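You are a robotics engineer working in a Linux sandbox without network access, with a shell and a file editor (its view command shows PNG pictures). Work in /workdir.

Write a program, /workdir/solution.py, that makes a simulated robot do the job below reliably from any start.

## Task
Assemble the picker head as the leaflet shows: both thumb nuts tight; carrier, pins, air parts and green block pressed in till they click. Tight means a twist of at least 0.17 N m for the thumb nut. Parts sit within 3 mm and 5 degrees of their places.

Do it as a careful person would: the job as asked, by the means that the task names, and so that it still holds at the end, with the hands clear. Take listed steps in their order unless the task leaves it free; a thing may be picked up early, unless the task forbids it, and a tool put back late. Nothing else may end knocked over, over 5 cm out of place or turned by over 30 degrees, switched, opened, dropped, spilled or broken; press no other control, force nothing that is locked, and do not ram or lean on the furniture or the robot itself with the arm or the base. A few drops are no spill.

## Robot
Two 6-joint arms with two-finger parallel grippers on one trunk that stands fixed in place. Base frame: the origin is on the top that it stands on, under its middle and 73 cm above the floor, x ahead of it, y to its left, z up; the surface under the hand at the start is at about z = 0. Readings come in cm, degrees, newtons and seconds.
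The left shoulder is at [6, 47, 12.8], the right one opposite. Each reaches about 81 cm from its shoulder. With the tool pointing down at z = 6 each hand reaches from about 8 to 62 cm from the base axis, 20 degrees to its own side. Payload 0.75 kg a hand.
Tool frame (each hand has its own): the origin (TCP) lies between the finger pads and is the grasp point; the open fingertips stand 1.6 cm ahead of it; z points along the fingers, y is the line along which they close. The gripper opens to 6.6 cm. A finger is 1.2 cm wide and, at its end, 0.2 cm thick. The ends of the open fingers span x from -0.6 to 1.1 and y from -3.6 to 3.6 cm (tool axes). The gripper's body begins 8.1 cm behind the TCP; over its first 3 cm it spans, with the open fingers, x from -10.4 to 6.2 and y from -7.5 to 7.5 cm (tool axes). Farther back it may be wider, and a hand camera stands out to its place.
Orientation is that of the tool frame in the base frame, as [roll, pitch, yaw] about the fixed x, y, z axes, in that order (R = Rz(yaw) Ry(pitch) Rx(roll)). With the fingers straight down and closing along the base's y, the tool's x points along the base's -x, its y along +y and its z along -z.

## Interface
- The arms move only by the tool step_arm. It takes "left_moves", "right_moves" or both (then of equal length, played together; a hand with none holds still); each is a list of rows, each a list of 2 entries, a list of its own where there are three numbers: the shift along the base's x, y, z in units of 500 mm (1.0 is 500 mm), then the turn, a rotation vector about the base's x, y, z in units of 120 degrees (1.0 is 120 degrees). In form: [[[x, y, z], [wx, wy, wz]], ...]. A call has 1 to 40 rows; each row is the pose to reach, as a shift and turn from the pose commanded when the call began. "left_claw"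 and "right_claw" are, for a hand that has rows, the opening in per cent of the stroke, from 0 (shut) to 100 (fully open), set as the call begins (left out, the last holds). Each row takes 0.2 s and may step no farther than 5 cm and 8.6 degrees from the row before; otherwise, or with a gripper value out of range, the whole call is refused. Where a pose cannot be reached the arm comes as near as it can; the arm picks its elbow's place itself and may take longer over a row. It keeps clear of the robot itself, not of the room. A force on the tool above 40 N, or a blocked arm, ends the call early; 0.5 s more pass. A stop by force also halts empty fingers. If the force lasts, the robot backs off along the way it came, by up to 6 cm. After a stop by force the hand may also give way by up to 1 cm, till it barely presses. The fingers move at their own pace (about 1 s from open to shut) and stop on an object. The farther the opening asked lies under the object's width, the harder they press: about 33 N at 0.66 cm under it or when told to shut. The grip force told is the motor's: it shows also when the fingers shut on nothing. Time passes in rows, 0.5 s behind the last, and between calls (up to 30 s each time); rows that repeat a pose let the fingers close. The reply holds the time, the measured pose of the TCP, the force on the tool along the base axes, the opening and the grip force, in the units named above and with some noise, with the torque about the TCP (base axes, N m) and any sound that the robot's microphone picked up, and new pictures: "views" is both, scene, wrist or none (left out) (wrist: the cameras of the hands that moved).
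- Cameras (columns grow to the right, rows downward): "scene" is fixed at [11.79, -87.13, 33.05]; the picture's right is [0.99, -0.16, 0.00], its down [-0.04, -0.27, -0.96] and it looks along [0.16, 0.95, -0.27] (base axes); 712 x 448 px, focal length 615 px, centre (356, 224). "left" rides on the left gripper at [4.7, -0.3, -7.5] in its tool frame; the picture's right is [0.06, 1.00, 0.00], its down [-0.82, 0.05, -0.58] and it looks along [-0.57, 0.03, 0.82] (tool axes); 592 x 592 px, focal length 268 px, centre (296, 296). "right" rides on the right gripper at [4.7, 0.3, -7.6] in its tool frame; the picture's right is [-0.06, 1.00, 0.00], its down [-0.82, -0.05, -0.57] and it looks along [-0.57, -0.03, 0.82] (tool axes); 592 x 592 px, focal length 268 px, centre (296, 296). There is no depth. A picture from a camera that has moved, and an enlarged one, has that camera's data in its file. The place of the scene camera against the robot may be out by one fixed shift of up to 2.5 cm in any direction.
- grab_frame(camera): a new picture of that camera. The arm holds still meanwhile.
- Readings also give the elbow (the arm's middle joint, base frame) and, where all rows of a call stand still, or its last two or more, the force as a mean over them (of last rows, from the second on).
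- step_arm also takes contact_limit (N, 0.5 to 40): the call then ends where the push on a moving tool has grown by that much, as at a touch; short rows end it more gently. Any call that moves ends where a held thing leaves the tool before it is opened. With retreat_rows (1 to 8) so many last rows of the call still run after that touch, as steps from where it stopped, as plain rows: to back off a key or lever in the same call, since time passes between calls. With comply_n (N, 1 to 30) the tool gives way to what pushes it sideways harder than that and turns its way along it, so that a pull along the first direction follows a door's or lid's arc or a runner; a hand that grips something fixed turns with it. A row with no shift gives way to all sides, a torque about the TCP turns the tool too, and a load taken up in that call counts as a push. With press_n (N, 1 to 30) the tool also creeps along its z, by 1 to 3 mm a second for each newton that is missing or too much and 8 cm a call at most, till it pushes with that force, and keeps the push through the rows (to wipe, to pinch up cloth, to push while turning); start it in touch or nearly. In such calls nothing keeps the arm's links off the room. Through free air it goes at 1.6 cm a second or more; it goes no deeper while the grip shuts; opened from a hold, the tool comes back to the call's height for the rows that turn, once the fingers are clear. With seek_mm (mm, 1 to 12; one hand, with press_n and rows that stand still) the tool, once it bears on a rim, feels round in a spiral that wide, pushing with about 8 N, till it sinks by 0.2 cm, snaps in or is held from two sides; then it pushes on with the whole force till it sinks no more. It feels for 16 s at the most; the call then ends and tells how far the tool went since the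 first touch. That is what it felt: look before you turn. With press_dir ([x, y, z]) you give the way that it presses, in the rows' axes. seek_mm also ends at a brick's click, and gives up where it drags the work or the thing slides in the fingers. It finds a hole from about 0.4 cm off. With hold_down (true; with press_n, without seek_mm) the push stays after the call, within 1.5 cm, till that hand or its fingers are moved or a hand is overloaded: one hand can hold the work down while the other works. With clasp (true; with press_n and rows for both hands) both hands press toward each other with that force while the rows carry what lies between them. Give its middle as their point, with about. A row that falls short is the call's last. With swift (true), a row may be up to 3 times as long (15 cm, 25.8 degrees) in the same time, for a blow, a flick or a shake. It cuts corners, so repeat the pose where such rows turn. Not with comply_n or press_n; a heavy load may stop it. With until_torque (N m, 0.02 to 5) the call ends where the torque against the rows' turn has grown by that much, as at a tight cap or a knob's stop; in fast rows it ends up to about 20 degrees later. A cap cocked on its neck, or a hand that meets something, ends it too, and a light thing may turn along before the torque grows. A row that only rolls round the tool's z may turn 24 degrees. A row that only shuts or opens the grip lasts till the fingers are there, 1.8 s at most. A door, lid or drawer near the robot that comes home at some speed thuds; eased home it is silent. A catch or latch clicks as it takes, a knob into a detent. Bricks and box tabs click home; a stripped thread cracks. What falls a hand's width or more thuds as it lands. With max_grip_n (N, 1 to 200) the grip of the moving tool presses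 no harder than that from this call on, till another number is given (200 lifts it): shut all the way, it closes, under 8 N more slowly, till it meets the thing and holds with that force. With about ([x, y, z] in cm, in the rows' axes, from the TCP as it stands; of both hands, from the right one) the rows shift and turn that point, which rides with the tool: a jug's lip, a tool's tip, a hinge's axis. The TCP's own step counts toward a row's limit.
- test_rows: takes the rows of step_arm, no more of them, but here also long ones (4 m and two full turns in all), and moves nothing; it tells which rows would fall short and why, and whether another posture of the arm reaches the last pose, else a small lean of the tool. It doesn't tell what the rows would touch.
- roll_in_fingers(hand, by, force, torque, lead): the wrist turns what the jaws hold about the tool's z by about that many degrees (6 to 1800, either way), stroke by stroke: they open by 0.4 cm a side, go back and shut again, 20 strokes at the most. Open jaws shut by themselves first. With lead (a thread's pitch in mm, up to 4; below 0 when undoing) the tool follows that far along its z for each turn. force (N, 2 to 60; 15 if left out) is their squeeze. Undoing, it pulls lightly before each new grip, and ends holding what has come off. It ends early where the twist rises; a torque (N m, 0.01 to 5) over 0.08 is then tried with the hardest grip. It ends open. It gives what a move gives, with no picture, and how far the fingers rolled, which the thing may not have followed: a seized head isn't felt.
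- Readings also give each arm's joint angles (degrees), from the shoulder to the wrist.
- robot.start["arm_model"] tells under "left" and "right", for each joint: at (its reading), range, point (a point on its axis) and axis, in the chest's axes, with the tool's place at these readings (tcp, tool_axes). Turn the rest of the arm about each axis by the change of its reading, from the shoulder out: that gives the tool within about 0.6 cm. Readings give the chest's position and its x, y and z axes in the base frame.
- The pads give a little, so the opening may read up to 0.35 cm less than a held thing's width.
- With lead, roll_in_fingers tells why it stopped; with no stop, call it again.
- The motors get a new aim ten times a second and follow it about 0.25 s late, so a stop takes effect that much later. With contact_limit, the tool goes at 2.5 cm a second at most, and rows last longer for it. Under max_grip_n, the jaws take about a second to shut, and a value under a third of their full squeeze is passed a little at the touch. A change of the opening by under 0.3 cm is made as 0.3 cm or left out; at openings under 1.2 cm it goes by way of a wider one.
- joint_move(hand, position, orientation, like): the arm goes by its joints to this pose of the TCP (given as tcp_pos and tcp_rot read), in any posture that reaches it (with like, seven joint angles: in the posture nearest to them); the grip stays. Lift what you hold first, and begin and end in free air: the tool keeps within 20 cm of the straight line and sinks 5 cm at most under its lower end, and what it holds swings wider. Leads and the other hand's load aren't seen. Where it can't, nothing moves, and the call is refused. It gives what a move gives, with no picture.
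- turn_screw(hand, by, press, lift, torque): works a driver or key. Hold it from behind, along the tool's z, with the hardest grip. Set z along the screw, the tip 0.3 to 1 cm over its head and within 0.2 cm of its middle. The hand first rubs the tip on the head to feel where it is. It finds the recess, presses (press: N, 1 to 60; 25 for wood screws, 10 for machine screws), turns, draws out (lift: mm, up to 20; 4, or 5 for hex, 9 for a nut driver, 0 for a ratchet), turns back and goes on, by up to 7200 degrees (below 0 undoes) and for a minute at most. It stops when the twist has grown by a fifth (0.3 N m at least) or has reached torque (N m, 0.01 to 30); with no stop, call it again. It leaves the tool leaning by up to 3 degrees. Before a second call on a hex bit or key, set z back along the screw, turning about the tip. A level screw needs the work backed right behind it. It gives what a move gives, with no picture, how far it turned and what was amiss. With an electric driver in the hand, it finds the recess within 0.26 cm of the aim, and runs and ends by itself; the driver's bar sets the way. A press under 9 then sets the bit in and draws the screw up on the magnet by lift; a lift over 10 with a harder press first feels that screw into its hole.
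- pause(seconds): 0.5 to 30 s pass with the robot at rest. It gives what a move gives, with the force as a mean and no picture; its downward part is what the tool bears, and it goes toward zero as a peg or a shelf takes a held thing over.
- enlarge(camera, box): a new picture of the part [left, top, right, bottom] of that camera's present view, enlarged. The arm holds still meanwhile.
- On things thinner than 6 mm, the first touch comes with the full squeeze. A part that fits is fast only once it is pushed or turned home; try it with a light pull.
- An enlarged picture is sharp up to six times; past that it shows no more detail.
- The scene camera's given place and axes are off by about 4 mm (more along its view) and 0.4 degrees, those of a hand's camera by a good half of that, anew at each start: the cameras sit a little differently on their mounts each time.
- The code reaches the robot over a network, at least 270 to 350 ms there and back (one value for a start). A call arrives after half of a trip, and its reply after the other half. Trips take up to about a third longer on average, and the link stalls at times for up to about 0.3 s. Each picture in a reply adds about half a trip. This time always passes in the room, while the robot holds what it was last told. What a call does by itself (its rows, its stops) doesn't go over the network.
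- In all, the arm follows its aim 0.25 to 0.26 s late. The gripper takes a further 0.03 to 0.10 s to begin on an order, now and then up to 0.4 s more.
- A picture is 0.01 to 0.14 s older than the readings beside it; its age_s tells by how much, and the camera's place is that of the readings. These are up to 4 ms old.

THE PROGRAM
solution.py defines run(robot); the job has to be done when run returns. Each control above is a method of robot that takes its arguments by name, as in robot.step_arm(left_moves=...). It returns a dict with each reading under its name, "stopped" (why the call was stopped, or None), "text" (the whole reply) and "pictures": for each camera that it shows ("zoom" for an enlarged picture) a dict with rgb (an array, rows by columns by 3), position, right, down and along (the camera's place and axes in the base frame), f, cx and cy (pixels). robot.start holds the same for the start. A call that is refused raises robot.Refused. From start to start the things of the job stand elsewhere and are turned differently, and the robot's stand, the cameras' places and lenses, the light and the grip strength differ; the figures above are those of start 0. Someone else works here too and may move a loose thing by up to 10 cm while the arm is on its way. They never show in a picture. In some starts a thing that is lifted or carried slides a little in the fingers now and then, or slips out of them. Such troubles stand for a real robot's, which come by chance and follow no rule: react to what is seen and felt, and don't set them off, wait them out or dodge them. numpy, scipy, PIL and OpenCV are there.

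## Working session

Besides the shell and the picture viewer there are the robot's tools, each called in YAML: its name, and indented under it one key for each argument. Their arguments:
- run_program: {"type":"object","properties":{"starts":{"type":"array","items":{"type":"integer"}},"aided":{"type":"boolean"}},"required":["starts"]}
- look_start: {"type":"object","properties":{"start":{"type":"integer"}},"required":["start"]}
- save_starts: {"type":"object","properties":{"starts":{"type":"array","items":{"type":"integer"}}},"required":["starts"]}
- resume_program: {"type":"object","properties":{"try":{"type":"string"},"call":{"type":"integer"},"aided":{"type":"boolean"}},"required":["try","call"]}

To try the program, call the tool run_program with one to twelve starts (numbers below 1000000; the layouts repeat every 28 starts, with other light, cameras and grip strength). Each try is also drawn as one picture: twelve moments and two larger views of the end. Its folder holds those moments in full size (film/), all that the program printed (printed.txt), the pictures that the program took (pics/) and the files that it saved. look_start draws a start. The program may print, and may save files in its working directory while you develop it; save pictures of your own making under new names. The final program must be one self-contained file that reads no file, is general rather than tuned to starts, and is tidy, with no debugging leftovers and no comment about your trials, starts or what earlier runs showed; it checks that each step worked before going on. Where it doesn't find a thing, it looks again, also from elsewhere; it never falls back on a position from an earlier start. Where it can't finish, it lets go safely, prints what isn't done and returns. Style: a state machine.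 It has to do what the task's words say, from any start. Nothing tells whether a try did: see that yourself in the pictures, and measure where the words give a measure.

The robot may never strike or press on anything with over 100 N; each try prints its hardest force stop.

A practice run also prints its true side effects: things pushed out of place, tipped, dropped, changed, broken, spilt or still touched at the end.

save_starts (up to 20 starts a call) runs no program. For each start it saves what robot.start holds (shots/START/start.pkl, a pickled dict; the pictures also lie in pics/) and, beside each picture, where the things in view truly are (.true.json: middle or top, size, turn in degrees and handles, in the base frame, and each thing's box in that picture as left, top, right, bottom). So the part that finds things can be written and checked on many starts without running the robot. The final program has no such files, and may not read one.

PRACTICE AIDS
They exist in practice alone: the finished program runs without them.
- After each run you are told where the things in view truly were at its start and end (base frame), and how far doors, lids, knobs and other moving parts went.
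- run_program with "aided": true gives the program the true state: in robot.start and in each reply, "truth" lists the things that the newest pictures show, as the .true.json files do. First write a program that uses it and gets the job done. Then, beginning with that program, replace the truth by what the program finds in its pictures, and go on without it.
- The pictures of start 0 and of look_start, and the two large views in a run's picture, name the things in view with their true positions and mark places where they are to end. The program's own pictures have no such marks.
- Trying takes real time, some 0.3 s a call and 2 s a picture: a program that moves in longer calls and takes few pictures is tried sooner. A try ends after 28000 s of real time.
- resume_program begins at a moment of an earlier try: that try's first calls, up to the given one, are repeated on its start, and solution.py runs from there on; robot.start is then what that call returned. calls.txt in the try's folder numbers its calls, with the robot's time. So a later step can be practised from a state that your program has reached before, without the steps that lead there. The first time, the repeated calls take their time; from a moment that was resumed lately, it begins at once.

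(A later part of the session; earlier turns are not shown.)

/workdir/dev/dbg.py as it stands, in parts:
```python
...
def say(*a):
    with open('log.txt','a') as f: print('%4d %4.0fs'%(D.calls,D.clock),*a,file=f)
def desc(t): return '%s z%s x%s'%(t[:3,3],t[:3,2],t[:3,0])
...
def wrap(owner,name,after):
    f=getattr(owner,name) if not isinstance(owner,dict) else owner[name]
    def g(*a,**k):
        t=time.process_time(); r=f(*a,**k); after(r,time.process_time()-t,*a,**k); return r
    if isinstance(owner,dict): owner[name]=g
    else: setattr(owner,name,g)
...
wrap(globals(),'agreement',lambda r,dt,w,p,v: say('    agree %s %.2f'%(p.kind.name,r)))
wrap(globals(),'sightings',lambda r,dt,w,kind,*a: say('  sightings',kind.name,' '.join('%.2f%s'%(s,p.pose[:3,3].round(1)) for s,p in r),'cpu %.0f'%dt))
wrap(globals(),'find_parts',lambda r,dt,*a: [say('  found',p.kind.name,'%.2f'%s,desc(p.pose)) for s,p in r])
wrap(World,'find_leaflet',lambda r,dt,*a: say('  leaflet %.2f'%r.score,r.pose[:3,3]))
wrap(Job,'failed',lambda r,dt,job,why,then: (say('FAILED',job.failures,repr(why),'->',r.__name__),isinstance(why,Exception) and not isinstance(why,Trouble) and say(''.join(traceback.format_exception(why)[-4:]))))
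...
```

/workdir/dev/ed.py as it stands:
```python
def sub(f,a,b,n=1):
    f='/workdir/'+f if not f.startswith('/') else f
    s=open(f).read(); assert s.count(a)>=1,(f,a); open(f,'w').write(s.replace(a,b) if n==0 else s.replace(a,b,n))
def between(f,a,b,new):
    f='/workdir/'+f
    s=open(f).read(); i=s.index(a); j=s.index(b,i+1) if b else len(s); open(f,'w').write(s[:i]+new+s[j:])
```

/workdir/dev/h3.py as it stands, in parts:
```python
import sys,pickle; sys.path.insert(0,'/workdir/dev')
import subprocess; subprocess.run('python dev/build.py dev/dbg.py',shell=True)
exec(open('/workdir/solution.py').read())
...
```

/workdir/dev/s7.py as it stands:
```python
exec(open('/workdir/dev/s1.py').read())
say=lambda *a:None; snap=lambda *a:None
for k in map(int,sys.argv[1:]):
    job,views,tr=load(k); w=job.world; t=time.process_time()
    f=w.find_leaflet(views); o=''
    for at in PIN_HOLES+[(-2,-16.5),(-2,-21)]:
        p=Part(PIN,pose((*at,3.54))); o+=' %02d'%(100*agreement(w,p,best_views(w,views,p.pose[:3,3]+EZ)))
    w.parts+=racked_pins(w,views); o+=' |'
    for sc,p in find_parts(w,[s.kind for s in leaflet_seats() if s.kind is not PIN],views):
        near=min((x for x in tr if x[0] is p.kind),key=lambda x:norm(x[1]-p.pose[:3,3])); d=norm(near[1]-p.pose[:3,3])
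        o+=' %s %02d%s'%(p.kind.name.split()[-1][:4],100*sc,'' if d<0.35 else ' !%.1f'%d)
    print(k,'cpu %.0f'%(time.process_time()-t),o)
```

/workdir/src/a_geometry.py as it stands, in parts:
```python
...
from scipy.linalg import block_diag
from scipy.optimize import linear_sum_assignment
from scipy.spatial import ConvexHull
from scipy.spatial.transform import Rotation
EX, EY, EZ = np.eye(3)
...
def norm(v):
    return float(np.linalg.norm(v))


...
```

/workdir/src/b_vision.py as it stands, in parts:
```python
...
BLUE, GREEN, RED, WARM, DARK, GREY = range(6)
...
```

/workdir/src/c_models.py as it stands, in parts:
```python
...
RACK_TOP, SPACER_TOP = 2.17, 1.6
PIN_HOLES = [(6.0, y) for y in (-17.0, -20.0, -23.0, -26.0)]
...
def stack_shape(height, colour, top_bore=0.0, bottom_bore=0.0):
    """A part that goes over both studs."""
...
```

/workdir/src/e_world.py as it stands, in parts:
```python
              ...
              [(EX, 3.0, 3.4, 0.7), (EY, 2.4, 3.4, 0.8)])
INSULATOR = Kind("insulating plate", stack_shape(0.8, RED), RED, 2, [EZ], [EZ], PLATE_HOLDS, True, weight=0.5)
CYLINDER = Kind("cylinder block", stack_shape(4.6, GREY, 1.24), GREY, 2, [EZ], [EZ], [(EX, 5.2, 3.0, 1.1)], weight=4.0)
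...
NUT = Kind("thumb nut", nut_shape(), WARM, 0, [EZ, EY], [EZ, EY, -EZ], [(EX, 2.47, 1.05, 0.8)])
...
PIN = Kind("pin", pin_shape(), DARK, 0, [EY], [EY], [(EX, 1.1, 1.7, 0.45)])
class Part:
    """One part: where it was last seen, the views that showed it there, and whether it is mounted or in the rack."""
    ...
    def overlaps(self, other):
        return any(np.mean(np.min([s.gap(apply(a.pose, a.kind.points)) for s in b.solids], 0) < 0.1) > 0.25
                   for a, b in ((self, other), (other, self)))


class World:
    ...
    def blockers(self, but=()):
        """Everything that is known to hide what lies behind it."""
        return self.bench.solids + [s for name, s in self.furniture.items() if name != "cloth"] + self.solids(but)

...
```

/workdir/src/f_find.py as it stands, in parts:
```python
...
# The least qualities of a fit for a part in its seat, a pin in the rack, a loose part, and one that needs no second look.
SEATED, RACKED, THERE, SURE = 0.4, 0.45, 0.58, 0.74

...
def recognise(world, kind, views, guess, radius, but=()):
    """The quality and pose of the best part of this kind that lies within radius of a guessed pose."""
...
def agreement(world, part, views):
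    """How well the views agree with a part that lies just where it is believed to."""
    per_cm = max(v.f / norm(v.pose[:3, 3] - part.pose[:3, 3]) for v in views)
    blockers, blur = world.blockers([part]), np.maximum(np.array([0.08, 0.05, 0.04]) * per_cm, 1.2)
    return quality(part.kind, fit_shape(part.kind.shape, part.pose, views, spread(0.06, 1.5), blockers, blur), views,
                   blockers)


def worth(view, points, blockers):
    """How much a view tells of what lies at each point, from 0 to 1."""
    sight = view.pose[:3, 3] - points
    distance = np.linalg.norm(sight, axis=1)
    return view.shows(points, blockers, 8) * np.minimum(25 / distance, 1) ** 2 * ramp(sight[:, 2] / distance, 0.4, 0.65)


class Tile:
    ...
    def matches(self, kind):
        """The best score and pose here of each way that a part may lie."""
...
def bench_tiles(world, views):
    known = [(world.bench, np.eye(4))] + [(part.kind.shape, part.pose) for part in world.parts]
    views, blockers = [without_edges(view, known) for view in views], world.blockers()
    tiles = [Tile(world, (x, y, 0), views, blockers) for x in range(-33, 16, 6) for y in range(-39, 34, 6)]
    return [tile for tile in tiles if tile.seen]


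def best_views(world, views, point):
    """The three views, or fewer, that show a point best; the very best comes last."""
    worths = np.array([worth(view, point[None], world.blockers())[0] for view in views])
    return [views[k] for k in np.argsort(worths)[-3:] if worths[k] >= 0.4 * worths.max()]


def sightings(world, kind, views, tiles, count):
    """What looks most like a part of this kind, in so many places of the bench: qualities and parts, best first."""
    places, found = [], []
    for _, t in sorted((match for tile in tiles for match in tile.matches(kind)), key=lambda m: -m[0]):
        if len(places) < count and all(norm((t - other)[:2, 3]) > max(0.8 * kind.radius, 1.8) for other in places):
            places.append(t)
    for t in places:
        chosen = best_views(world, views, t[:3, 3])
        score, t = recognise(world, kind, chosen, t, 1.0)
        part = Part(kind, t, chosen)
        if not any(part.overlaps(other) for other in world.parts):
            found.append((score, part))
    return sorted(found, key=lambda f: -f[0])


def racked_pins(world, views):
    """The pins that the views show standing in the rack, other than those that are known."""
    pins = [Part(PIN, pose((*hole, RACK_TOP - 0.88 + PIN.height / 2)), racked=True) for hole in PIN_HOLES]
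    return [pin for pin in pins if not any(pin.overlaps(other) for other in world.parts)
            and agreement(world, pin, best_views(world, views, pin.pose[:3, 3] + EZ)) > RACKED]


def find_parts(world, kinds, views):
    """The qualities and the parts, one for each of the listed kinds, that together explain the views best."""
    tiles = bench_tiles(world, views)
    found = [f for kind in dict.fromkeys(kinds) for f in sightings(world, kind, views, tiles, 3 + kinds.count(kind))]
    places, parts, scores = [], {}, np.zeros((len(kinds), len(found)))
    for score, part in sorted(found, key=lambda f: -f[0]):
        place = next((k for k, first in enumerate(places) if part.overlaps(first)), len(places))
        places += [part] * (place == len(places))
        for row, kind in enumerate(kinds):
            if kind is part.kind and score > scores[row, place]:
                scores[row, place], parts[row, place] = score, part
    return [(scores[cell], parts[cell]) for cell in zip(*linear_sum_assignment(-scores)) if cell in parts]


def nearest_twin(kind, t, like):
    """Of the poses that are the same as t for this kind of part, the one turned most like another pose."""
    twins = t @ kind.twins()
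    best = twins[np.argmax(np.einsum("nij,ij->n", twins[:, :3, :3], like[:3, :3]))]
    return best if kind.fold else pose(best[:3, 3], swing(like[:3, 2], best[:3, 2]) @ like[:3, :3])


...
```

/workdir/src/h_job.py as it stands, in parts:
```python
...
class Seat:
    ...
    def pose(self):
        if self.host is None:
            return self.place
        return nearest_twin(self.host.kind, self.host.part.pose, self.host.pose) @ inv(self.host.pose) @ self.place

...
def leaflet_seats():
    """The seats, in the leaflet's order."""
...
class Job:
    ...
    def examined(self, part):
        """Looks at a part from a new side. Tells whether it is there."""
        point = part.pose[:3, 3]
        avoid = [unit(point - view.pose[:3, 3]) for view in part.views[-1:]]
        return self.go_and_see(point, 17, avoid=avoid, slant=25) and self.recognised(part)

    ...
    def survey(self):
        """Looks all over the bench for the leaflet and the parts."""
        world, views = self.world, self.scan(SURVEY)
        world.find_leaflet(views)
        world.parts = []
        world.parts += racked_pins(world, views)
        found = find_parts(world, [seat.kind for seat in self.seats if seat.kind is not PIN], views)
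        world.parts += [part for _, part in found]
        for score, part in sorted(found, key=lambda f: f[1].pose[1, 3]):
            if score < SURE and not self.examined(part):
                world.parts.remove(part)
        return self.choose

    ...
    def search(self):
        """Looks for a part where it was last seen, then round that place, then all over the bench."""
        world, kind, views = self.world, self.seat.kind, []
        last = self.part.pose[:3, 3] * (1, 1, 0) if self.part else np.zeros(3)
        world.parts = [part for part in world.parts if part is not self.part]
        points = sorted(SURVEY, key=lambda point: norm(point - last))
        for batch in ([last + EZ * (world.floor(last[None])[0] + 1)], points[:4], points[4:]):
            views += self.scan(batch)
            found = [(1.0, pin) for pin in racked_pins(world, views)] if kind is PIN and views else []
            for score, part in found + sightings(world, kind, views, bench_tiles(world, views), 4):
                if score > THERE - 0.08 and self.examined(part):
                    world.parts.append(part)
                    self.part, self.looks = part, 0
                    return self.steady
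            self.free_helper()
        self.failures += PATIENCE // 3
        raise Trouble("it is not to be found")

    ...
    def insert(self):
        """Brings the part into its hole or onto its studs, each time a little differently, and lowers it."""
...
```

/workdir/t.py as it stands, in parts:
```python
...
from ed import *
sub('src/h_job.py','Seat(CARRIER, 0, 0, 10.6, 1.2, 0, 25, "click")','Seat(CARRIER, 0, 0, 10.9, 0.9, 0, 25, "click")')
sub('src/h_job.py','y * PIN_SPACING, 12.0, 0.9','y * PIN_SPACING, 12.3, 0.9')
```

```bash
cd /workdir; python - <<'E'
import sys; sys.path.insert(0,'dev')
from ed import *
sub('src/a_geometry.py','from scipy.optimize import linear_sum_assignment\n','')
between('src/f_find.py','def best_views(','def racked_pins(','''def best_views(world, views, point):
    """The three views, or fewer, that show a point best; the very best comes last."""
    worths = np.array([worth(view, point[None], world.blockers())[0] for view in views])
    return [views[k] for k in np.argsort(worths)[-3:] if worths[k] > 0.4 * worths.max()]


class Sightings:
    """The places on the bench that look like a part of one kind. They are fitted only as they are asked for."""

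    def __init__(self, world, kind, views, tiles):
        self.world, self.kind, self.views = world, kind, views
        self.places, self.fits = [], {}
        for _, t in sorted((match for tile in tiles for match in tile.matches(kind)), key=lambda m: -m[0])[:400]:
            if all(norm((t - other.pose)[:2, 3]) > max(0.8 * kind.radius, 1.8) for other in self.places):
                self.places.append(Part(kind, t))

    def is_free(self, part):
        return not any(part.overlaps(other) for other in self.world.parts)

    def best(self, count):
        """The qualities and parts in the most likely places that no known part takes up, best first."""
        places = list(itertools.islice(filter(self.is_free, self.places), count))
        for place in places:
            views = [] if place in self.fits else best_views(self.world, self.views, place.pose[:3, 3])
            if views:
                score, t = recognise(self.world, self.kind, views, place.pose, 1.0)
                self.fits[place] = score, Part(self.kind, t, views)
        fits = [self.fits[place] for place in places if place in self.fits]
        return sorted((f for f in fits if self.is_free(f[1])), key=lambda f: -f[0])


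''')
between('src/f_find.py','def racked_pins(','def nearest_twin(','''def racked_pins(world, views):
    """The pins that the views show standing in the rack, other than those that are known."""
    pins = []
    for hole in PIN_HOLES:
        pin = Part(PIN, pose((*hole, RACK_TOP - 0.88 + PIN.height / 2)), racked=True)
        chosen = best_views(world, views, pin.pose[:3, 3] + EZ)
        if chosen and not any(pin.overlaps(other) for other in world.parts) and agreement(world, pin, chosen) > RACKED:
            pins.append(pin)
    return pins


def find_parts(world, kinds, views):
    """Adds a part for each of the listed kinds to the world, the clearest first. Gives those that are in doubt."""
    tiles, kinds, doubtful = bench_tiles(world, views), list(kinds), []
    sightings = {kind: Sightings(world, kind, views, tiles) for kind in dict.fromkeys(kinds)}
    while kinds:
        found = [f for kind in dict.fromkeys(kinds) for f in sightings[kind].best(2 + kinds.count(kind))]
        score, part = max(found, key=lambda f: f[0], default=(0, None))
        if score < THERE - 0.1:
            break
        kinds.remove(part.kind)
        world.parts.append(part)
        doubtful += [part] * (score < SURE)
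    return doubtful


''')
between('src/h_job.py','        found = find_parts(','        return self.choose','''        doubtful = find_parts(world, [seat.kind for seat in self.seats if seat.kind is not PIN], views)
        for part in sorted(doubtful, key=lambda part: part.pose[1, 3]):
            if not self.examined(part):
                world.parts.remove(part)
''')
sub('src/h_job.py','sightings(world, kind, views, bench_tiles(world, views), 4):','Sightings(world, kind, views, bench_tiles(world, views)).best(4):')
sub('src/h_job.py',' if kind is PIN and views else []',' if kind is PIN else []')
sub('src/f_find.py','''for k in np.argsort(worths)[-3:] if worths[k] > 0.4 * worths.max()]''','''for k in np.argsort(worths)[-3:] if worths[k] > 0.4 * worths.max()]''')
sub('src/f_find.py','doubtful += [part] * (score < SURE)','if score < SURE:\n            doubtful.append(part)')
sub('src/f_find.py','0.4, 0.45, 0.58, 0.74','0.4, 0.62, 0.58, 0.74')
sub('src/e_world.py','stack_shape(0.8, RED), RED','stack_shape(0.8, WARM), WARM')
f='dev/dbg.py'
between(f,"wrap(globals(),'sightings'","wrap(World,'find_leaflet'","""wrap(Sightings,'best',lambda r,dt,s,n: n>3 and s.kind is not NUT and say('  sightings',s.kind.name,' '.join('%.2f%s'%(s,p.pose[:3,3].round(1)) for s,p in r),'cpu %.0f'%dt))
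wrap(globals(),'find_parts',lambda r,dt,w,*a: [say('  found',p.kind.name,'?' if p in r else '',desc(p.pose)) for p in w.parts]+[say('cpu',dt)])
cv2.setNumThreads(1)
""")
between('dev/s7.py',"    for at in PIN_HOLES","    print(k","""    w.parts+=racked_pins(w,views); o+='%d pins'%len(w.parts)
    dbt=find_parts(w,[s.kind for s in leaflet_seats() if s.kind is not PIN],views)
    for p in w.parts[3:]:
        near=min((x for x in tr if x[0] is p.kind),key=lambda x:norm(x[1]-p.pose[:3,3])); d=norm(near[1]-p.pose[:3,3])
        o+=' %s%s%s'%(p.kind.name[:2]+p.kind.name.split()[-1][:2],'?'*(p in dbt),'' if d<0.35 else ' !%.1f'%d)
""")
E
python dev/build.py dev/dbg.py; export OMP_NUM_THREADS=1; (python dev/s7.py 3 13  > /tmp/o1 2>&1 & python dev/s7.py 9 14 > /tmp/o2 2>&1; wait); cat /tmp/o1 /tmp/o2; nproc; free -m; cat /sys/fs/cgroup/memory.max /sys/fs/cgroup/cpu.max
```

```text
2604 lines
3 cpu 148 4 pins pipi cybl pipi thnu core enpl inpl grbl spsp thnu pica aifi aisi
13 cpu 182 4 pins pipi inpl thnu spsp pipi grbl core cybl enpl pica aisi aifi thnu
9 cpu 150 4 pins pipi core spsp inpl cybl grbl enpl aifi pica !22.5 thnu thnu pipi?
14 cpu 175 4 pins pipi inpl spsp grbl cybl core pica thnu enpl thnu aifi aisi? pipi?
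1
               total        used        free      shared  buff/cache   available
Mem:            3984         311        3613          13         284        3673
Swap:              0           0           0cat: /sys/fs/cgroup/memory.max: No such file or directory
cat: /sys/fs/cgroup/cpu.max: No such file or directory
```

```bash
cd /workdir; ls; ls dev src; wc -l src/*.py; nproc; free -m
```

```text
dbg
dev
log.txt
pics
runs
shots
solution.py
src
start0
t.py
dev:
_cfg.py
ba.py
base0.py
benchP.pkl
benchP2.pkl
benchP3.pkl
build.py
dbg.py
ed.py
fing.py
fr1.py
fr2.py
fr3.py
fr4.py
fr5.py
fr6.py
fr7.py
geo1.py
geo2.py
geo3.py
geo4.py
go.sh
h1.py
h2.py
h3.py
kin.pkl
kin1.py
kin2.py
kin3.py
leaf.py
leaf2.py
leaf3.py
lg.sh
mont.py
parts0.py
parts1.py
partviews.pkl
plot.py
recs.py
rect.py
s1.py
s2.py
s3.py
s4.py
s5.py
s6.py
s7.py
s8.py
sheet.py
tools.py
v011.pkl
x1.py
x2.py
x3.py
x4.py
x5.py
x6.py
x7.py
x8.py

src:
a_geometry.py
b_vision.py
c_models.py
d_arm.py
e_world.py
f_find.py
g_plan.py
h_job.py
   267 src/a_geometry.py
   286 src/b_vision.py
   188 src/c_models.py
   318 src/d_arm.py
   220 src/e_world.py
   274 src/f_find.py
   317 src/g_plan.py
   588 src/h_job.py
  2458 total
2
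               total        used        free      shared  buff/cache   available
Mem:            3984         305        3635          13         268        3678
Swap:              0           0           0
```

```bash
cd /workdir; cat src/h_job.py
```

```text
# ----------------------------------------------------------------------------
# The job, as a state machine.
# ----------------------------------------------------------------------------

PITCH, NUT_OPENING = 0.1, 3.4
PATIENCE = 12
SURVEY = [np.array([x, y, 1.0]) for k, y in enumerate((22, 4, -13, -29)) for x in (9, -3, -15, -26)[::1 if k % 2 else -1]]


class Seat:
    """Where a part belongs: its foot's place on the bench, or on the part in another seat, its host.

    entry: how far over its seat the part first meets a hole or stud; drop: how far over it the part is let go;
    tilt: a lean of the tool (degrees) that makes mounting it awkward; fastening: None, "click" or "screw".
    """

    def __init__(self, kind, x, y, foot, entry, drop=0.0, tilt=45, fastening=None, host=None):
        self.kind, self.place, self.host = kind, pose((x, y, foot + kind.height / 2)), host
        self.entry, self.drop, self.tilt, self.fastening = entry, drop, tilt, fastening
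        self.part = None

    @property
    def pose(self):
        if self.host is None:
            return self.place
        return nearest_twin(self.host.kind, self.host.part.pose, self.host.pose) @ inv(self.host.pose) @ self.place

    def mouth(self):
        return self.pose[:3, 3] + EZ * (self.entry - self.kind.height / 2)

    def miss(self, t):
        """How far a part at pose t is from this seat, as a twist."""
        return twist_between(nearest_twin(self.kind, self.pose, t), t)

    def takes(self, t, slack):
        """Whether a part at pose t is in this seat, with the tolerances scaled by slack."""
        miss = self.miss(t)
        return norm(miss[:3]) < 0.3 * slack and math.degrees(norm(miss[3:])) < 5 * slack

    def has_entered(self, t):
        miss = self.miss(t)
        return norm(miss[:2]) < 0.4 and miss[2] < self.entry and math.degrees(norm(miss[3:])) < 10


def leaflet_seats():
    """The seats, in the leaflet's order."""
    seats = [Seat(SILENCER, PORT[0], -PORT[1], FLANGE_TOP - 0.92, 0.92, fastening="click"),
             Seat(FITTING, *PORT, FLANGE_TOP - 0.92, 0.92, fastening="click"),
             Seat(TERMINAL, POCKET[0], -POCKET[1], FLANGE_TOP - 0.9, 0.9, fastening="click"),
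             Seat(READER, *POCKET, FLANGE_TOP - 1.2, 1.2),
             Seat(INSULATOR, 0, 0, FLANGE_TOP, 7.5, 0.5, 25),
             Seat(CYLINDER, 0, 0, 3.4, 6.7, 0, 25),
             Seat(SPRING, 0, 0, 4.2, 3.8, 3.1),
             Seat(PISTON, 0, 0, 6.4, 1.6),
             Seat(END_PLATE, 0, 0, 8.0, 3.8, 0.4, 25)]
    seats += [Seat(NUT, 0, side * STUD_Y, 8.8, 1.3, 0.6, 12, "screw") for side in (-1, 1)]
    seats.append(Seat(CARRIER, 0, 0, 10.95, 0.85, 0, 25, "click"))
    return seats + [Seat(PIN, x * PIN_SPACING, y * PIN_SPACING, 12.38, 0.88, 0, 40, "click", seats[-1])
                    for x, y in ((1, 1), (-1, 1), (1, -1), (-1, -1))]


class Job:
    """Each state is a method that returns the next state. A state that cannot go on raises Trouble."""

    def __init__(self, robot):
        self.world, self.refused = World(robot), robot.Refused
        self.seats = leaflet_seats()
        self.arm = self.in_hand = None
        self.take_up(None)

    def take_up(self, seat):
        """Starts afresh on a seat."""
        self.seat, self.part, self.leg, self.fast = seat, None, None, False
        self.banned, self.failures, self.set_downs, self.looks, self.blocks, self.tamps = [], 0, 0, 0, 0, 0

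    def run(self, state):
        while state:
            try:
                state = state()
            except (Trouble, self.refused, ValueError, cv2.error) as trouble:
                if state in (self.approach, self.grasp):
                    self.banned.append((self.leg.arm.hand, self.leg.pick))
                elif state in (self.carry, self.set_down, self.align, self.insert, self.press):
                    self.banned.append((self.leg.arm.hand, self.leg.place))
                state = self.failed(trouble, self.recover if self.seat else state)

    def failed(self, reason, then):
        """Counts a failure. Gives the state that tries again, for as long as that is worth while."""
        print(f"{self.seat.kind.name if self.seat else 'bench'}: {reason}")
        self.failures += 1
        if self.failures <= PATIENCE:
            return then
        return self.give_up if self.failures <= PATIENCE + 3 else self.report

    # Moves and looks that the states share

    def travel(self, arm, target):
        """Takes an arm to a pose by a clear path, after parking the other one."""
        if self.arm not in (None, arm):
            self.park(self.arm)
        self.arm = arm
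        goal = arm.posture(target)
        held = self.part if self.in_hand is not None else None
        path = None if goal is None else clear_path(self.world, arm, goal, held, self.in_hand)
        if path is None:
            raise Trouble("no clear path")
        unhindered(arm.follow(path))

    def park(self, arm):
        self.travel(arm, arm.stand @ pose((26, 47 * arm.side, 22), tool_down(0)))
        self.arm = None

    def go_and_see(self, point, distance, arms=None, avoid=(), slant=15):
        """Takes a camera to where it sees a point. Tells whether there is such a place."""
        options = viewpoints(self.world, arms or self.world.free_arms(), point, distance, avoid, slant)
        for arm, tool in itertools.islice(options, 8):
            if clear_path(self.world, arm, arm.posture(tool)):
                self.travel(arm, tool)
                return True
        return False

    def scan(self, points):
        """Whole views of the bench round these points."""
        return [self.world.look(self.arm, point)[0] for point in points if self.go_and_see(point, 24)]

    def recognised(self, part):
        """Corrects a part's pose by a close look from where the hand is. Tells whether the part is there."""
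        world, guess, leniency = self.world, part.pose, 0.02 * self.failures
        new = world.look(self.arm, guess[:3, 3], 2 * part.kind.radius + 4)[-1:]
        if part.racked:
            return agreement(world, part, new) > RACKED - leniency
        for views in [part.views[-1:] + new] * bool(part.views) + [new]:
            part.put(recognise(world, part.kind, views, guess, 1.5, [part])[1])
            if agreement(world, part, new) > THERE - leniency:
                part.views = views
                return True
        part.put(guess)
        return False

    def examined(self, part):
        """Looks at a part from a new side. Tells whether it is there."""
        point = part.pose[:3, 3]
        avoid = [unit(point - view.pose[:3, 3]) for view in part.views[-1:]]
        return self.go_and_see(point, 17, avoid=avoid, slant=25) and self.recognised(part)

    def candidates(self):
        """The parts that may go into the present seat."""
        if self.part:
            return [self.part]
        return [part for part in self.world.parts if part.kind is self.seat.kind and not part.mounted]

    # Getting to know the bench

    def start(self):
        """Finds the bench."""
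        left, right = self.world.arms
        self.park(left)
        for yaws in ((-6, 0, 6), range(0, 360, 6)):
            for x, y, yaw in ((28, -8, 20), (26, -14, 45), (24, -5, 0), (32, -10, 30)):
                self.travel(right, pose((x, y, 26), tool_down(yaw)))
                if self.world.find_bench(right, yaws):
                    return self.calibrate
        self.failures += PATIENCE // 2
        raise Trouble("the flange is not to be seen")

    def calibrate(self):
        """Shows each camera its own fingers and the bench."""
        for arm in self.world.arms[::-1]:
            point = np.array([-6, 8 * arm.side, 1])
            for distance, opening in ((24, 2.0), (20, STROKE)):
                if not self.go_and_see(point, distance, [arm], [arm.camera()[:3, :3] @ SIGHT]):
                    raise Trouble("a hand does not reach it")
                arm.grip(opening)
                self.world.calibrate_mount(arm)
                self.world.look(arm, point)
        return self.survey

    def survey(self):
        """Looks all over the bench for the leaflet and the parts."""
        world, views = self.world, self.scan(SURVEY)
        world.find_leaflet(views)
        world.parts = []
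        world.parts += racked_pins(world, views)
        doubtful = find_parts(world, [seat.kind for seat in self.seats if seat.kind is not PIN], views)
        for part in sorted(doubtful, key=lambda part: part.pose[1, 3]):
            if not self.examined(part):
                world.parts.remove(part)
        return self.choose

    def choose(self):
        """Takes up the next seat that is empty."""
        self.take_up(next((seat for seat in self.seats if seat.part is None), None))
        if self.seat is None:
            return self.finish
        return self.steady if self.candidates() else self.search

    def search(self):
        """Looks for a part where it was last seen, then round that place, then all over the bench."""
        world, kind, views = self.world, self.seat.kind, []
        last = self.part.pose[:3, 3] * (1, 1, 0) if self.part else np.zeros(3)
        world.parts = [part for part in world.parts if part is not self.part]
        points = sorted(SURVEY, key=lambda point: norm(point - last))
        for batch in ([last + EZ * (world.floor(last[None])[0] + 1)], points[:4], points[4:]):
            views += self.scan(batch)
            found = [(1.0, pin) for pin in racked_pins(world, views)] if kind is PIN else []
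            for score, part in found + Sightings(world, kind, views, bench_tiles(world, views)).best(4):
                if score > THERE - 0.08 and self.examined(part):
                    world.parts.append(part)
                    self.part, self.looks = part, 0
                    return self.steady
            self.free_helper()
        self.failures += PATIENCE // 3
        raise Trouble("it is not to be found")

    # Steadying the carrier, which would tip on its rod under the push on a pin

    def steady(self):
        """For a pin, has the hand that is farther from it hold the carrier."""
        if self.seat.host:
            place = self.candidates()[0].pose[:3, 3]
            self.hold_level(max(self.world.arms, key=lambda arm: norm(arm.base()[:3, 3] - place)), self.seat.host)
        return self.plan

    def hold_level(self, arm, seat):
        """Takes hold of the carrier and turns it level and square."""
        world, part = self.world, seat.part
        if world.helper is not arm:
            self.free_helper()
            self.travel(arm, steadying_grip(world, arm, part) @ pose(-BACK_OFF * EZ))
            arm.grip(6.2)
            refit(world, part, world.look(arm, part.pose[:3, 3], 8))
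            tool = steadying_grip(world, arm, part)
            arm.settle(tool @ pose(-2.5 * EZ), 0.2, 0.2)
            arm.settle(tool, 0.12, 0.15)
            arm.grip(0, 3)
            world.helper, self.arm = arm, None
            if abs(arm.opening - 4.3) > 0.5:
                self.free_helper()
                raise Trouble("the fingers missed the carrier")
        world.helper_solids = []
        for _ in range(4):
            refit(world, part, world.look(arm, part.pose[:3, 3], 8))
            miss = seat.miss(part.pose) * (1, 1, 0, 1, 1, 1)
            if norm(miss[:3]) < 0.15 and math.degrees(norm(miss[3:])) < 1.5:
                break
            before = arm.tool()
            arm.slide(twisted(before, -miss, part.pose[:3, 3]))
            part.put(arm.tool() @ inv(before) @ part.pose)
        world.helper_solids = hand_solids(arm.tool(), arm.opening)

    def free_helper(self):
        """Lets go of the carrier, if a hand holds it, and sees how it stands then."""
        world, arm, part = self.world, self.world.helper, self.seats[-1].host.part
        if arm:
            if self.arm:
                self.park(self.arm)
            world.helper, world.helper_solids, self.arm = None, [], arm
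            arm.relax()
            arm.grip(6.0, 2)
            arm.slide(arm.tool() @ pose(-BACK_OFF * EZ))
            refit(world, part, world.look(arm, part.pose[:3, 3], 8))

    # Taking a part to its seat

    def plan(self):
        """Chooses the part, the arm and the grip. They stand once a look from that grip's side has borne them out."""
        holder = self.arm if self.in_hand is not None else None
        legs = [Planner(self.world, part, self.seat, 2.0 + self.set_downs, self.banned, holder).first_leg()
                for part in self.candidates()]
        if not any(legs):
            if holder:
                return self.lay_aside
            raise Trouble("no grip takes it to its seat")
        self.leg = min(filter(None, legs), key=lambda leg: leg.cost)
        self.part = self.leg.part
        if holder:
            return self.carry
        if self.looks and self.arm is self.leg.arm:
            change = twist_between(self.arm.tool(), lifted(self.leg.pick, HOVER))
            if (norm(change[:3]) < 2.5 and norm(change[3:]) < 0.35) or self.looks > 3:
                return self.grasp
        return self.approach

    def approach(self):
        """Hovers over the part and looks at it closely."""
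        self.travel(self.leg.arm, lifted(self.leg.pick, HOVER))
        self.looks += 1
        return self.plan if self.recognised(self.part) else self.failed("it is not where it was", self.search)

    def grasp(self):
        leg, arm, part = self.leg, self.arm, self.part
        if self.looks > 3:
            self.travel(arm, lifted(leg.pick, HOVER))
        arm.grip(leg.opening)
        arm.settle(lifted(leg.pick, 2.0), 0.15, 0.5)
        arm.settle(lifted(leg.pick, 0.7), 0.15, 0.3, 2)
        arm.settle(leg.pick, 0.15, 0.12, 3)
        arm.grip(0, 3)
        part.views, self.looks = [], 0
        if not self.grips_part():
            raise Trouble("the fingers missed it")
        self.in_hand = squeezed(part.kind, inv(arm.tool()) @ part.pose)
        arm.weight, part.racked = part.kind.weight, False
        self.lift_clear()
        return self.carry

    def grips_part(self):
        return abs(self.arm.opening - self.leg.width + 0.1) < 0.4

    def miss(self):
        """How far the held part is from its seat, as a twist."""
        return self.seat.miss(self.arm.tool() @ self.in_hand)

    def lift_clear(self):
        """Lifts the held part off the bench, or out of its seat."""
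        miss = self.miss()
        height = self.seat.entry + 1.5 - miss[2] if norm(miss[:2]) < 1.5 else 6.5 - (self.arm.tool() @ self.in_hand)[2, 3]
        if height > 0.3:
            self.arm.rise(height)

    def tool_for(self, end, height=0.0):
        """The tool's pose that holds the part this far over a pose."""
        return lifted(nearest_twin(self.part.kind, end, self.leg.place @ self.in_hand), height) @ inv(self.in_hand)

    def look_at_held(self, point):
        """Sees how the part sits in the fingers, and where the hand is against a point."""
        world, arm, part = self.world, self.arm, self.part
        part.put(arm.tool() @ self.in_hand)
        views = world.look(arm, (point + part.pose[:3, 3]) / 2, 2 * part.kind.radius + 4)
        if not self.grips_part():
            raise Trouble("it has slipped out")
        _, self.in_hand = fit_held(arm, part.kind, self.in_hand, views[-1:], world.solids([part]))
        part.put(arm.tool() @ self.in_hand)
        if self.seat.host and norm(point - self.seat.mouth()) < 3:
            refit(world, self.seat.host.part, views, spread((0.1, 0.1, 0.03), (0.3, 0.3, 0.5)))

    def carry(self):
        arm, seat = self.arm, self.seat
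        if not self.leg.final:
            self.travel(arm, lifted(self.leg.place, 3))
            return self.set_down
        over = self.tool_for(seat.pose, seat.entry + 1.2)
        stage = raised(arm, over, over[2, 3] + 1.6)
        self.travel(arm, arm.tool(stage[0]) if stage else over)
        self.look_at_held(seat.mouth())
        return self.align

    def set_down(self):
        """Lays the part on a free spot, to take it by another grip."""
        arm, kind, leg = self.arm, self.part.kind, self.leg
        self.look_at_held(leg.end[:3, 3])
        planned = leg.place @ self.in_hand
        up = max((sign * up for up in kind.rests for sign in ((1,) if abs(up[2]) > 0.9 else (1, -1))),
                 key=lambda v: planned[2, :3] @ v)
        if kind.flips and planned[2, 2] < -0.5:
            up = -EZ
        elif not kind.fold and abs(leg.end[2, 2]) < 0.5:
            up = unit(planned[2, :3] * (1, 1, 0))
        end = pose(leg.end[:3, 3], swing(planned[:3, :3] @ up, EZ) @ planned[:3, :3])
        self.lay_down(self.world.lowered(kind, end) @ inv(self.in_hand))
        return self.steady if self.set_downs < 6 else self.failed("it is laid down too often", self.steady)

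    def lay_aside(self):
        """Lays the part on a free spot just as it hangs in the fingers."""
        world, arm, part = self.world, self.arm, self.part
        axes = (arm.tool() @ self.in_hand)[:3, :3]
        for yaw, spot in itertools.product((0, 30, -30, 60, -60, 90, -90), free_spots(world, part)):
            tool = world.lowered(part.kind, pose(spot, turn(EZ, yaw) @ axes)) @ inv(self.in_hand)
            tool = lifted(tool, max(-world.hand_room(tool, arm.opening, [part]), 0))
            if strain(arm.postures([tool, lifted(tool, 3)])).sum() < 8 and tool[2, 3] < 9:
                self.travel(arm, lifted(tool, 3))
                self.lay_down(tool)
                return self.failed("it had to be laid aside", self.search)
        raise Trouble("there is no place to lay it")

    def lay_down(self, tool):
        self.arm.settle(lifted(tool, 0.8), 0.3, 0.3, 2)
        self.arm.settle(lifted(tool, -0.05), 0.3, 0.1, 2)
        self.set_downs += 1
        self.let_go()

    def let_go(self):
        arm, part = self.arm, self.part
        if self.in_hand is not None:
            part.put(arm.tool() @ self.in_hand)
        self.in_hand, arm.weight, self.looks = None, 0.0, 0
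        arm.relax()
        arm.grip(min(arm.opening + 0.8, STROKE), 2)
        if self.world.hand_room(arm.tool(), arm.opening) < 2:
            arm.rise(HOVER)

    # Mounting it

    def align(self):
        """Holds the part just over its seat, till another look no longer changes the aim."""
        seat = self.seat
        for _ in range(3):
            before = self.tool_for(seat.pose)
            if self.world.hand_room(lifted(before, seat.drop), self.arm.opening, [self.part]) < -0.6:
                raise Trouble("the hand has no room at the seat")
            self.arm.settle(lifted(before, seat.entry + 0.8), 0.2, 0.3, 2)
            self.look_at_held(seat.mouth())
            change = twist_between(before, self.tool_for(seat.pose))
            if norm(change[:3]) < 0.15 and norm(change[3:]) < 0.03:
                break
        return self.insert

    def insert(self):
        """Brings the part into its hole or onto its studs, each time a little differently, and lowers it."""
        seat, arm = self.seat, self.arm
        nudge = 0.16 * turn(EZ, 115 * self.blocks) @ EX * (self.blocks > 1)
        arm.clicked, self.blocks = False, self.blocks + 1
        arm.settle(shifted(self.tool_for(seat.pose, seat.entry + 0.35), nudge), 0.08, 0.2, 5)
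        arm.slide(shifted(self.tool_for(seat.pose, seat.entry - 0.5), nudge), 0.4, free=False)
        if seat.fastening == "click":
            return self.press
        for height in np.arange(seat.entry - 0.6, seat.drop + 0.5, -1.7):
            self.lower_to(height)
            if seat.entry > 3 and height > seat.entry - 3:
                self.look_at_held(seat.mouth())
                if math.degrees(norm(self.miss()[3:])) > 8:
                    raise Trouble("it has caught on a stud")
        self.lower_to(seat.drop - 0.1)
        return self.screw if seat.fastening == "screw" else self.release

    def lower_to(self, height):
        """Lowers the held part to this height over its seat, with a light push if it sticks."""
        arm, target = self.arm, self.tool_for(self.seat.pose, height)
        arm.slide(target, 0.6, free=False)
        for force in (3, 6):
            if self.miss()[2] > height + 0.4:
                unhindered(arm.push(apply(arm.tool(), self.in_hand[:3, 3]), force, target))
        if self.miss()[2] > height + 0.5:
            raise Trouble("it does not go in")

    def push_home(self, lowest, over):
        """Pushes harder and harder, till the part clicks or the tool has sunk to the height lowest."""
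        arm = self.arm
        for force in range(4, 44, 4):
            if arm.clicked or arm.force[2] > 32 or arm.tool()[2, 3] < lowest:
                break
            if arm.push(self.seat.pose[:3, 3], force, over)["stopped"]:
                break
        arm.relax()
        self.fast = arm.clicked

    def press(self):
        seat, home = self.seat, self.tool_for(self.seat.pose)
        self.push_home(home[2, 3] - 0.4, home if seat.kind in (CARRIER, PIN) else None)
        if not self.fast:
            self.look_at_held(seat.mouth())
            if self.miss()[2] > seat.entry - 0.2 or seat.kind is PIN:
                raise Trouble("it does not click")
        return self.release

    def tamp(self):
        """Presses the part home with the tips of the shut fingers."""
        arm, tool = tamping_pose(self.world, self.part)
        self.travel(arm, lifted(tool, 2))
        arm.grip(0)
        self.world.look(arm, self.part.pose[:3, 3], 8)
        arm.settle(lifted(tool, 0.35), 0.08, 0.2, 5)
        arm.clicked, self.tamps = False, self.tamps + 1
        arm.slide(lifted(tool, -0.05), 0.3, free=False)
        self.push_home(tool[2, 3] - self.seat.entry - 0.3, tool)
        arm.rise(HOVER)
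        return self.verify

    def screw(self):
        """Runs the nut down stroke by stroke, till its twist rises."""
        arm, seat = self.leg.arm, self.seat
        stroke, height = screw_stroke(arm, seat.pose), seat.drop
        if self.in_hand is None:
            self.travel(arm, lifted(stroke[0], 3))
            arm.grip(NUT_OPENING)
            self.world.look(arm, seat.mouth(), 6)
            arm.settle(lifted(stroke[0], 2), 0.15, 0.3)
        self.in_hand = None
        self.part.put(seat.pose)
        for _ in range(int(9 * 360 / (6 * len(stroke)))):
            self.regrip_nut(lifted(stroke, height))
            sunk = height - PITCH * np.arange(len(stroke)) * 6 / 360
            reply = arm.follow(arm.postures(lifted(stroke, sunk))[1:], free=False, until_torque=0.12)
            height = max(sunk[-1], 0.1)
            if (reply["stopped"] or arm.twist() > 0.17) and self.tighten(lifted(stroke, 0.1)):
                self.fast = True
                return self.release
        self.failures += 2
        raise Trouble("it does not get tight")

    def regrip_nut(self, stroke):
        """Opens, turns back to the start of the stroke and shuts on the nut."""
        arm = self.arm
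        arm.grip(NUT_OPENING)
        path = arm.postures(stroke)
        arm.follow(path[np.abs(path - arm.q).max(1).argmin()::-1])
        arm.settle(stroke[0], 0.13, 0.25, 3)
        arm.grip(0)
        if not self.grips_part():
            raise Trouble("it has come off its stud")

    def tighten(self, stroke):
        """Turns the nut on in small steps. Tells whether its twist has come well over what is asked."""
        arm, twists = self.arm, [0, 0]
        self.regrip_nut(stroke)
        for step in range(1, 15):
            q = arm.posture(blend(stroke[0], stroke[10], step / 15))
            arm.play([arm.aim_for(q, np.r_[np.zeros(5), 1])] * 2)
            twists.append(arm.twist())
            if np.mean(twists[-2:]) > 0.3 or (step > 3 and twists[-1] < 0.12) or arm.opening < 2.1:
                break
        return np.mean(sorted(twists)[-2:]) > 0.25

    def release(self):
        self.let_go()
        return self.verify

    def verify(self):
        """Looks whether the part is in its seat, from a second side if the first look leaves doubt."""
        world, part, seat, views = self.world, self.part, self.seat, []
        top = apply(seat.pose, EZ * part.kind.height / 2)
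        for _ in range(2):
            views += world.look(self.arm, seat.pose[:3, 3], 2 * part.kind.radius + 3)[-1:]
            score, t = fit_seated(world, part, seat, views)
            placed = score > SEATED and seat.takes(t, 1 + 0.1 * self.failures)
            if (placed and (self.fast or not seat.fastening)) or (self.fast and seat.fastening == "click"):
                part.put(t if placed and part.kind is CARRIER else nearest_twin(part.kind, seat.pose, part.pose))
                seat.part = part
                world.mount(part)
                return self.choose
            if len(views) > 1 or not self.go_and_see(top, 15, avoid=[unit(top - views[0].pose[:3, 3])], slant=35):
                break
        if score < SEATED:
            return self.failed("it is not in its seat", self.search)
        part.put(t)
        part.views, self.fast = views, False
        if seat.fastening == "screw" and seat.has_entered(t):
            return self.failed("it is not down", self.screw)
        if seat.fastening == "click" and seat.has_entered(t) and part.kind is not PIN and self.tamps < 2:
            return self.tamp
        self.tamps = 0
        return self.failed("it sits badly", self.steady)

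    # When things go wrong, and the end

    def recover(self):
        """Gets clear of whatever went wrong and takes the step up again from what is seen then."""
        if self.in_hand is not None and self.grips_part():
            self.arm.relax()
            self.lift_clear()
            self.look_at_held(apply(self.arm.tool(), FINGERTIP + 3 * EZ))
            return self.plan
        if self.arm:
            self.let_go()
        if self.arm and self.part and norm(self.seat.miss(self.part.pose)[:2]) < 3:
            return self.verify
        return self.search

    def give_up(self):
        """Lays down what the hand holds."""
        self.seat = None
        if self.in_hand is not None and self.grips_part():
            return self.lay_aside
        if self.arm:
            self.let_go()
        return self.finish

    def finish(self):
        """Leaves the carrier level and square, and the hands clear."""
        world, seat, arm = self.world, self.seats[-1].host, self.world.helper
        for _ in range(3 if arm else 0):
            self.hold_level(arm, seat)
            self.free_helper()
            if seat.takes(seat.part.pose, 0.6):
                break
        if self.arm:
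            self.park(self.arm)
        return self.report

    def report(self):
        undone = [seat.kind.name for seat in self.seats if seat.part is None]
        print("Not mounted: " + ", ".join(undone) if undone else "The picker head is assembled.")


def run(robot):
    job = Job(robot)
    job.run(job.start)
```

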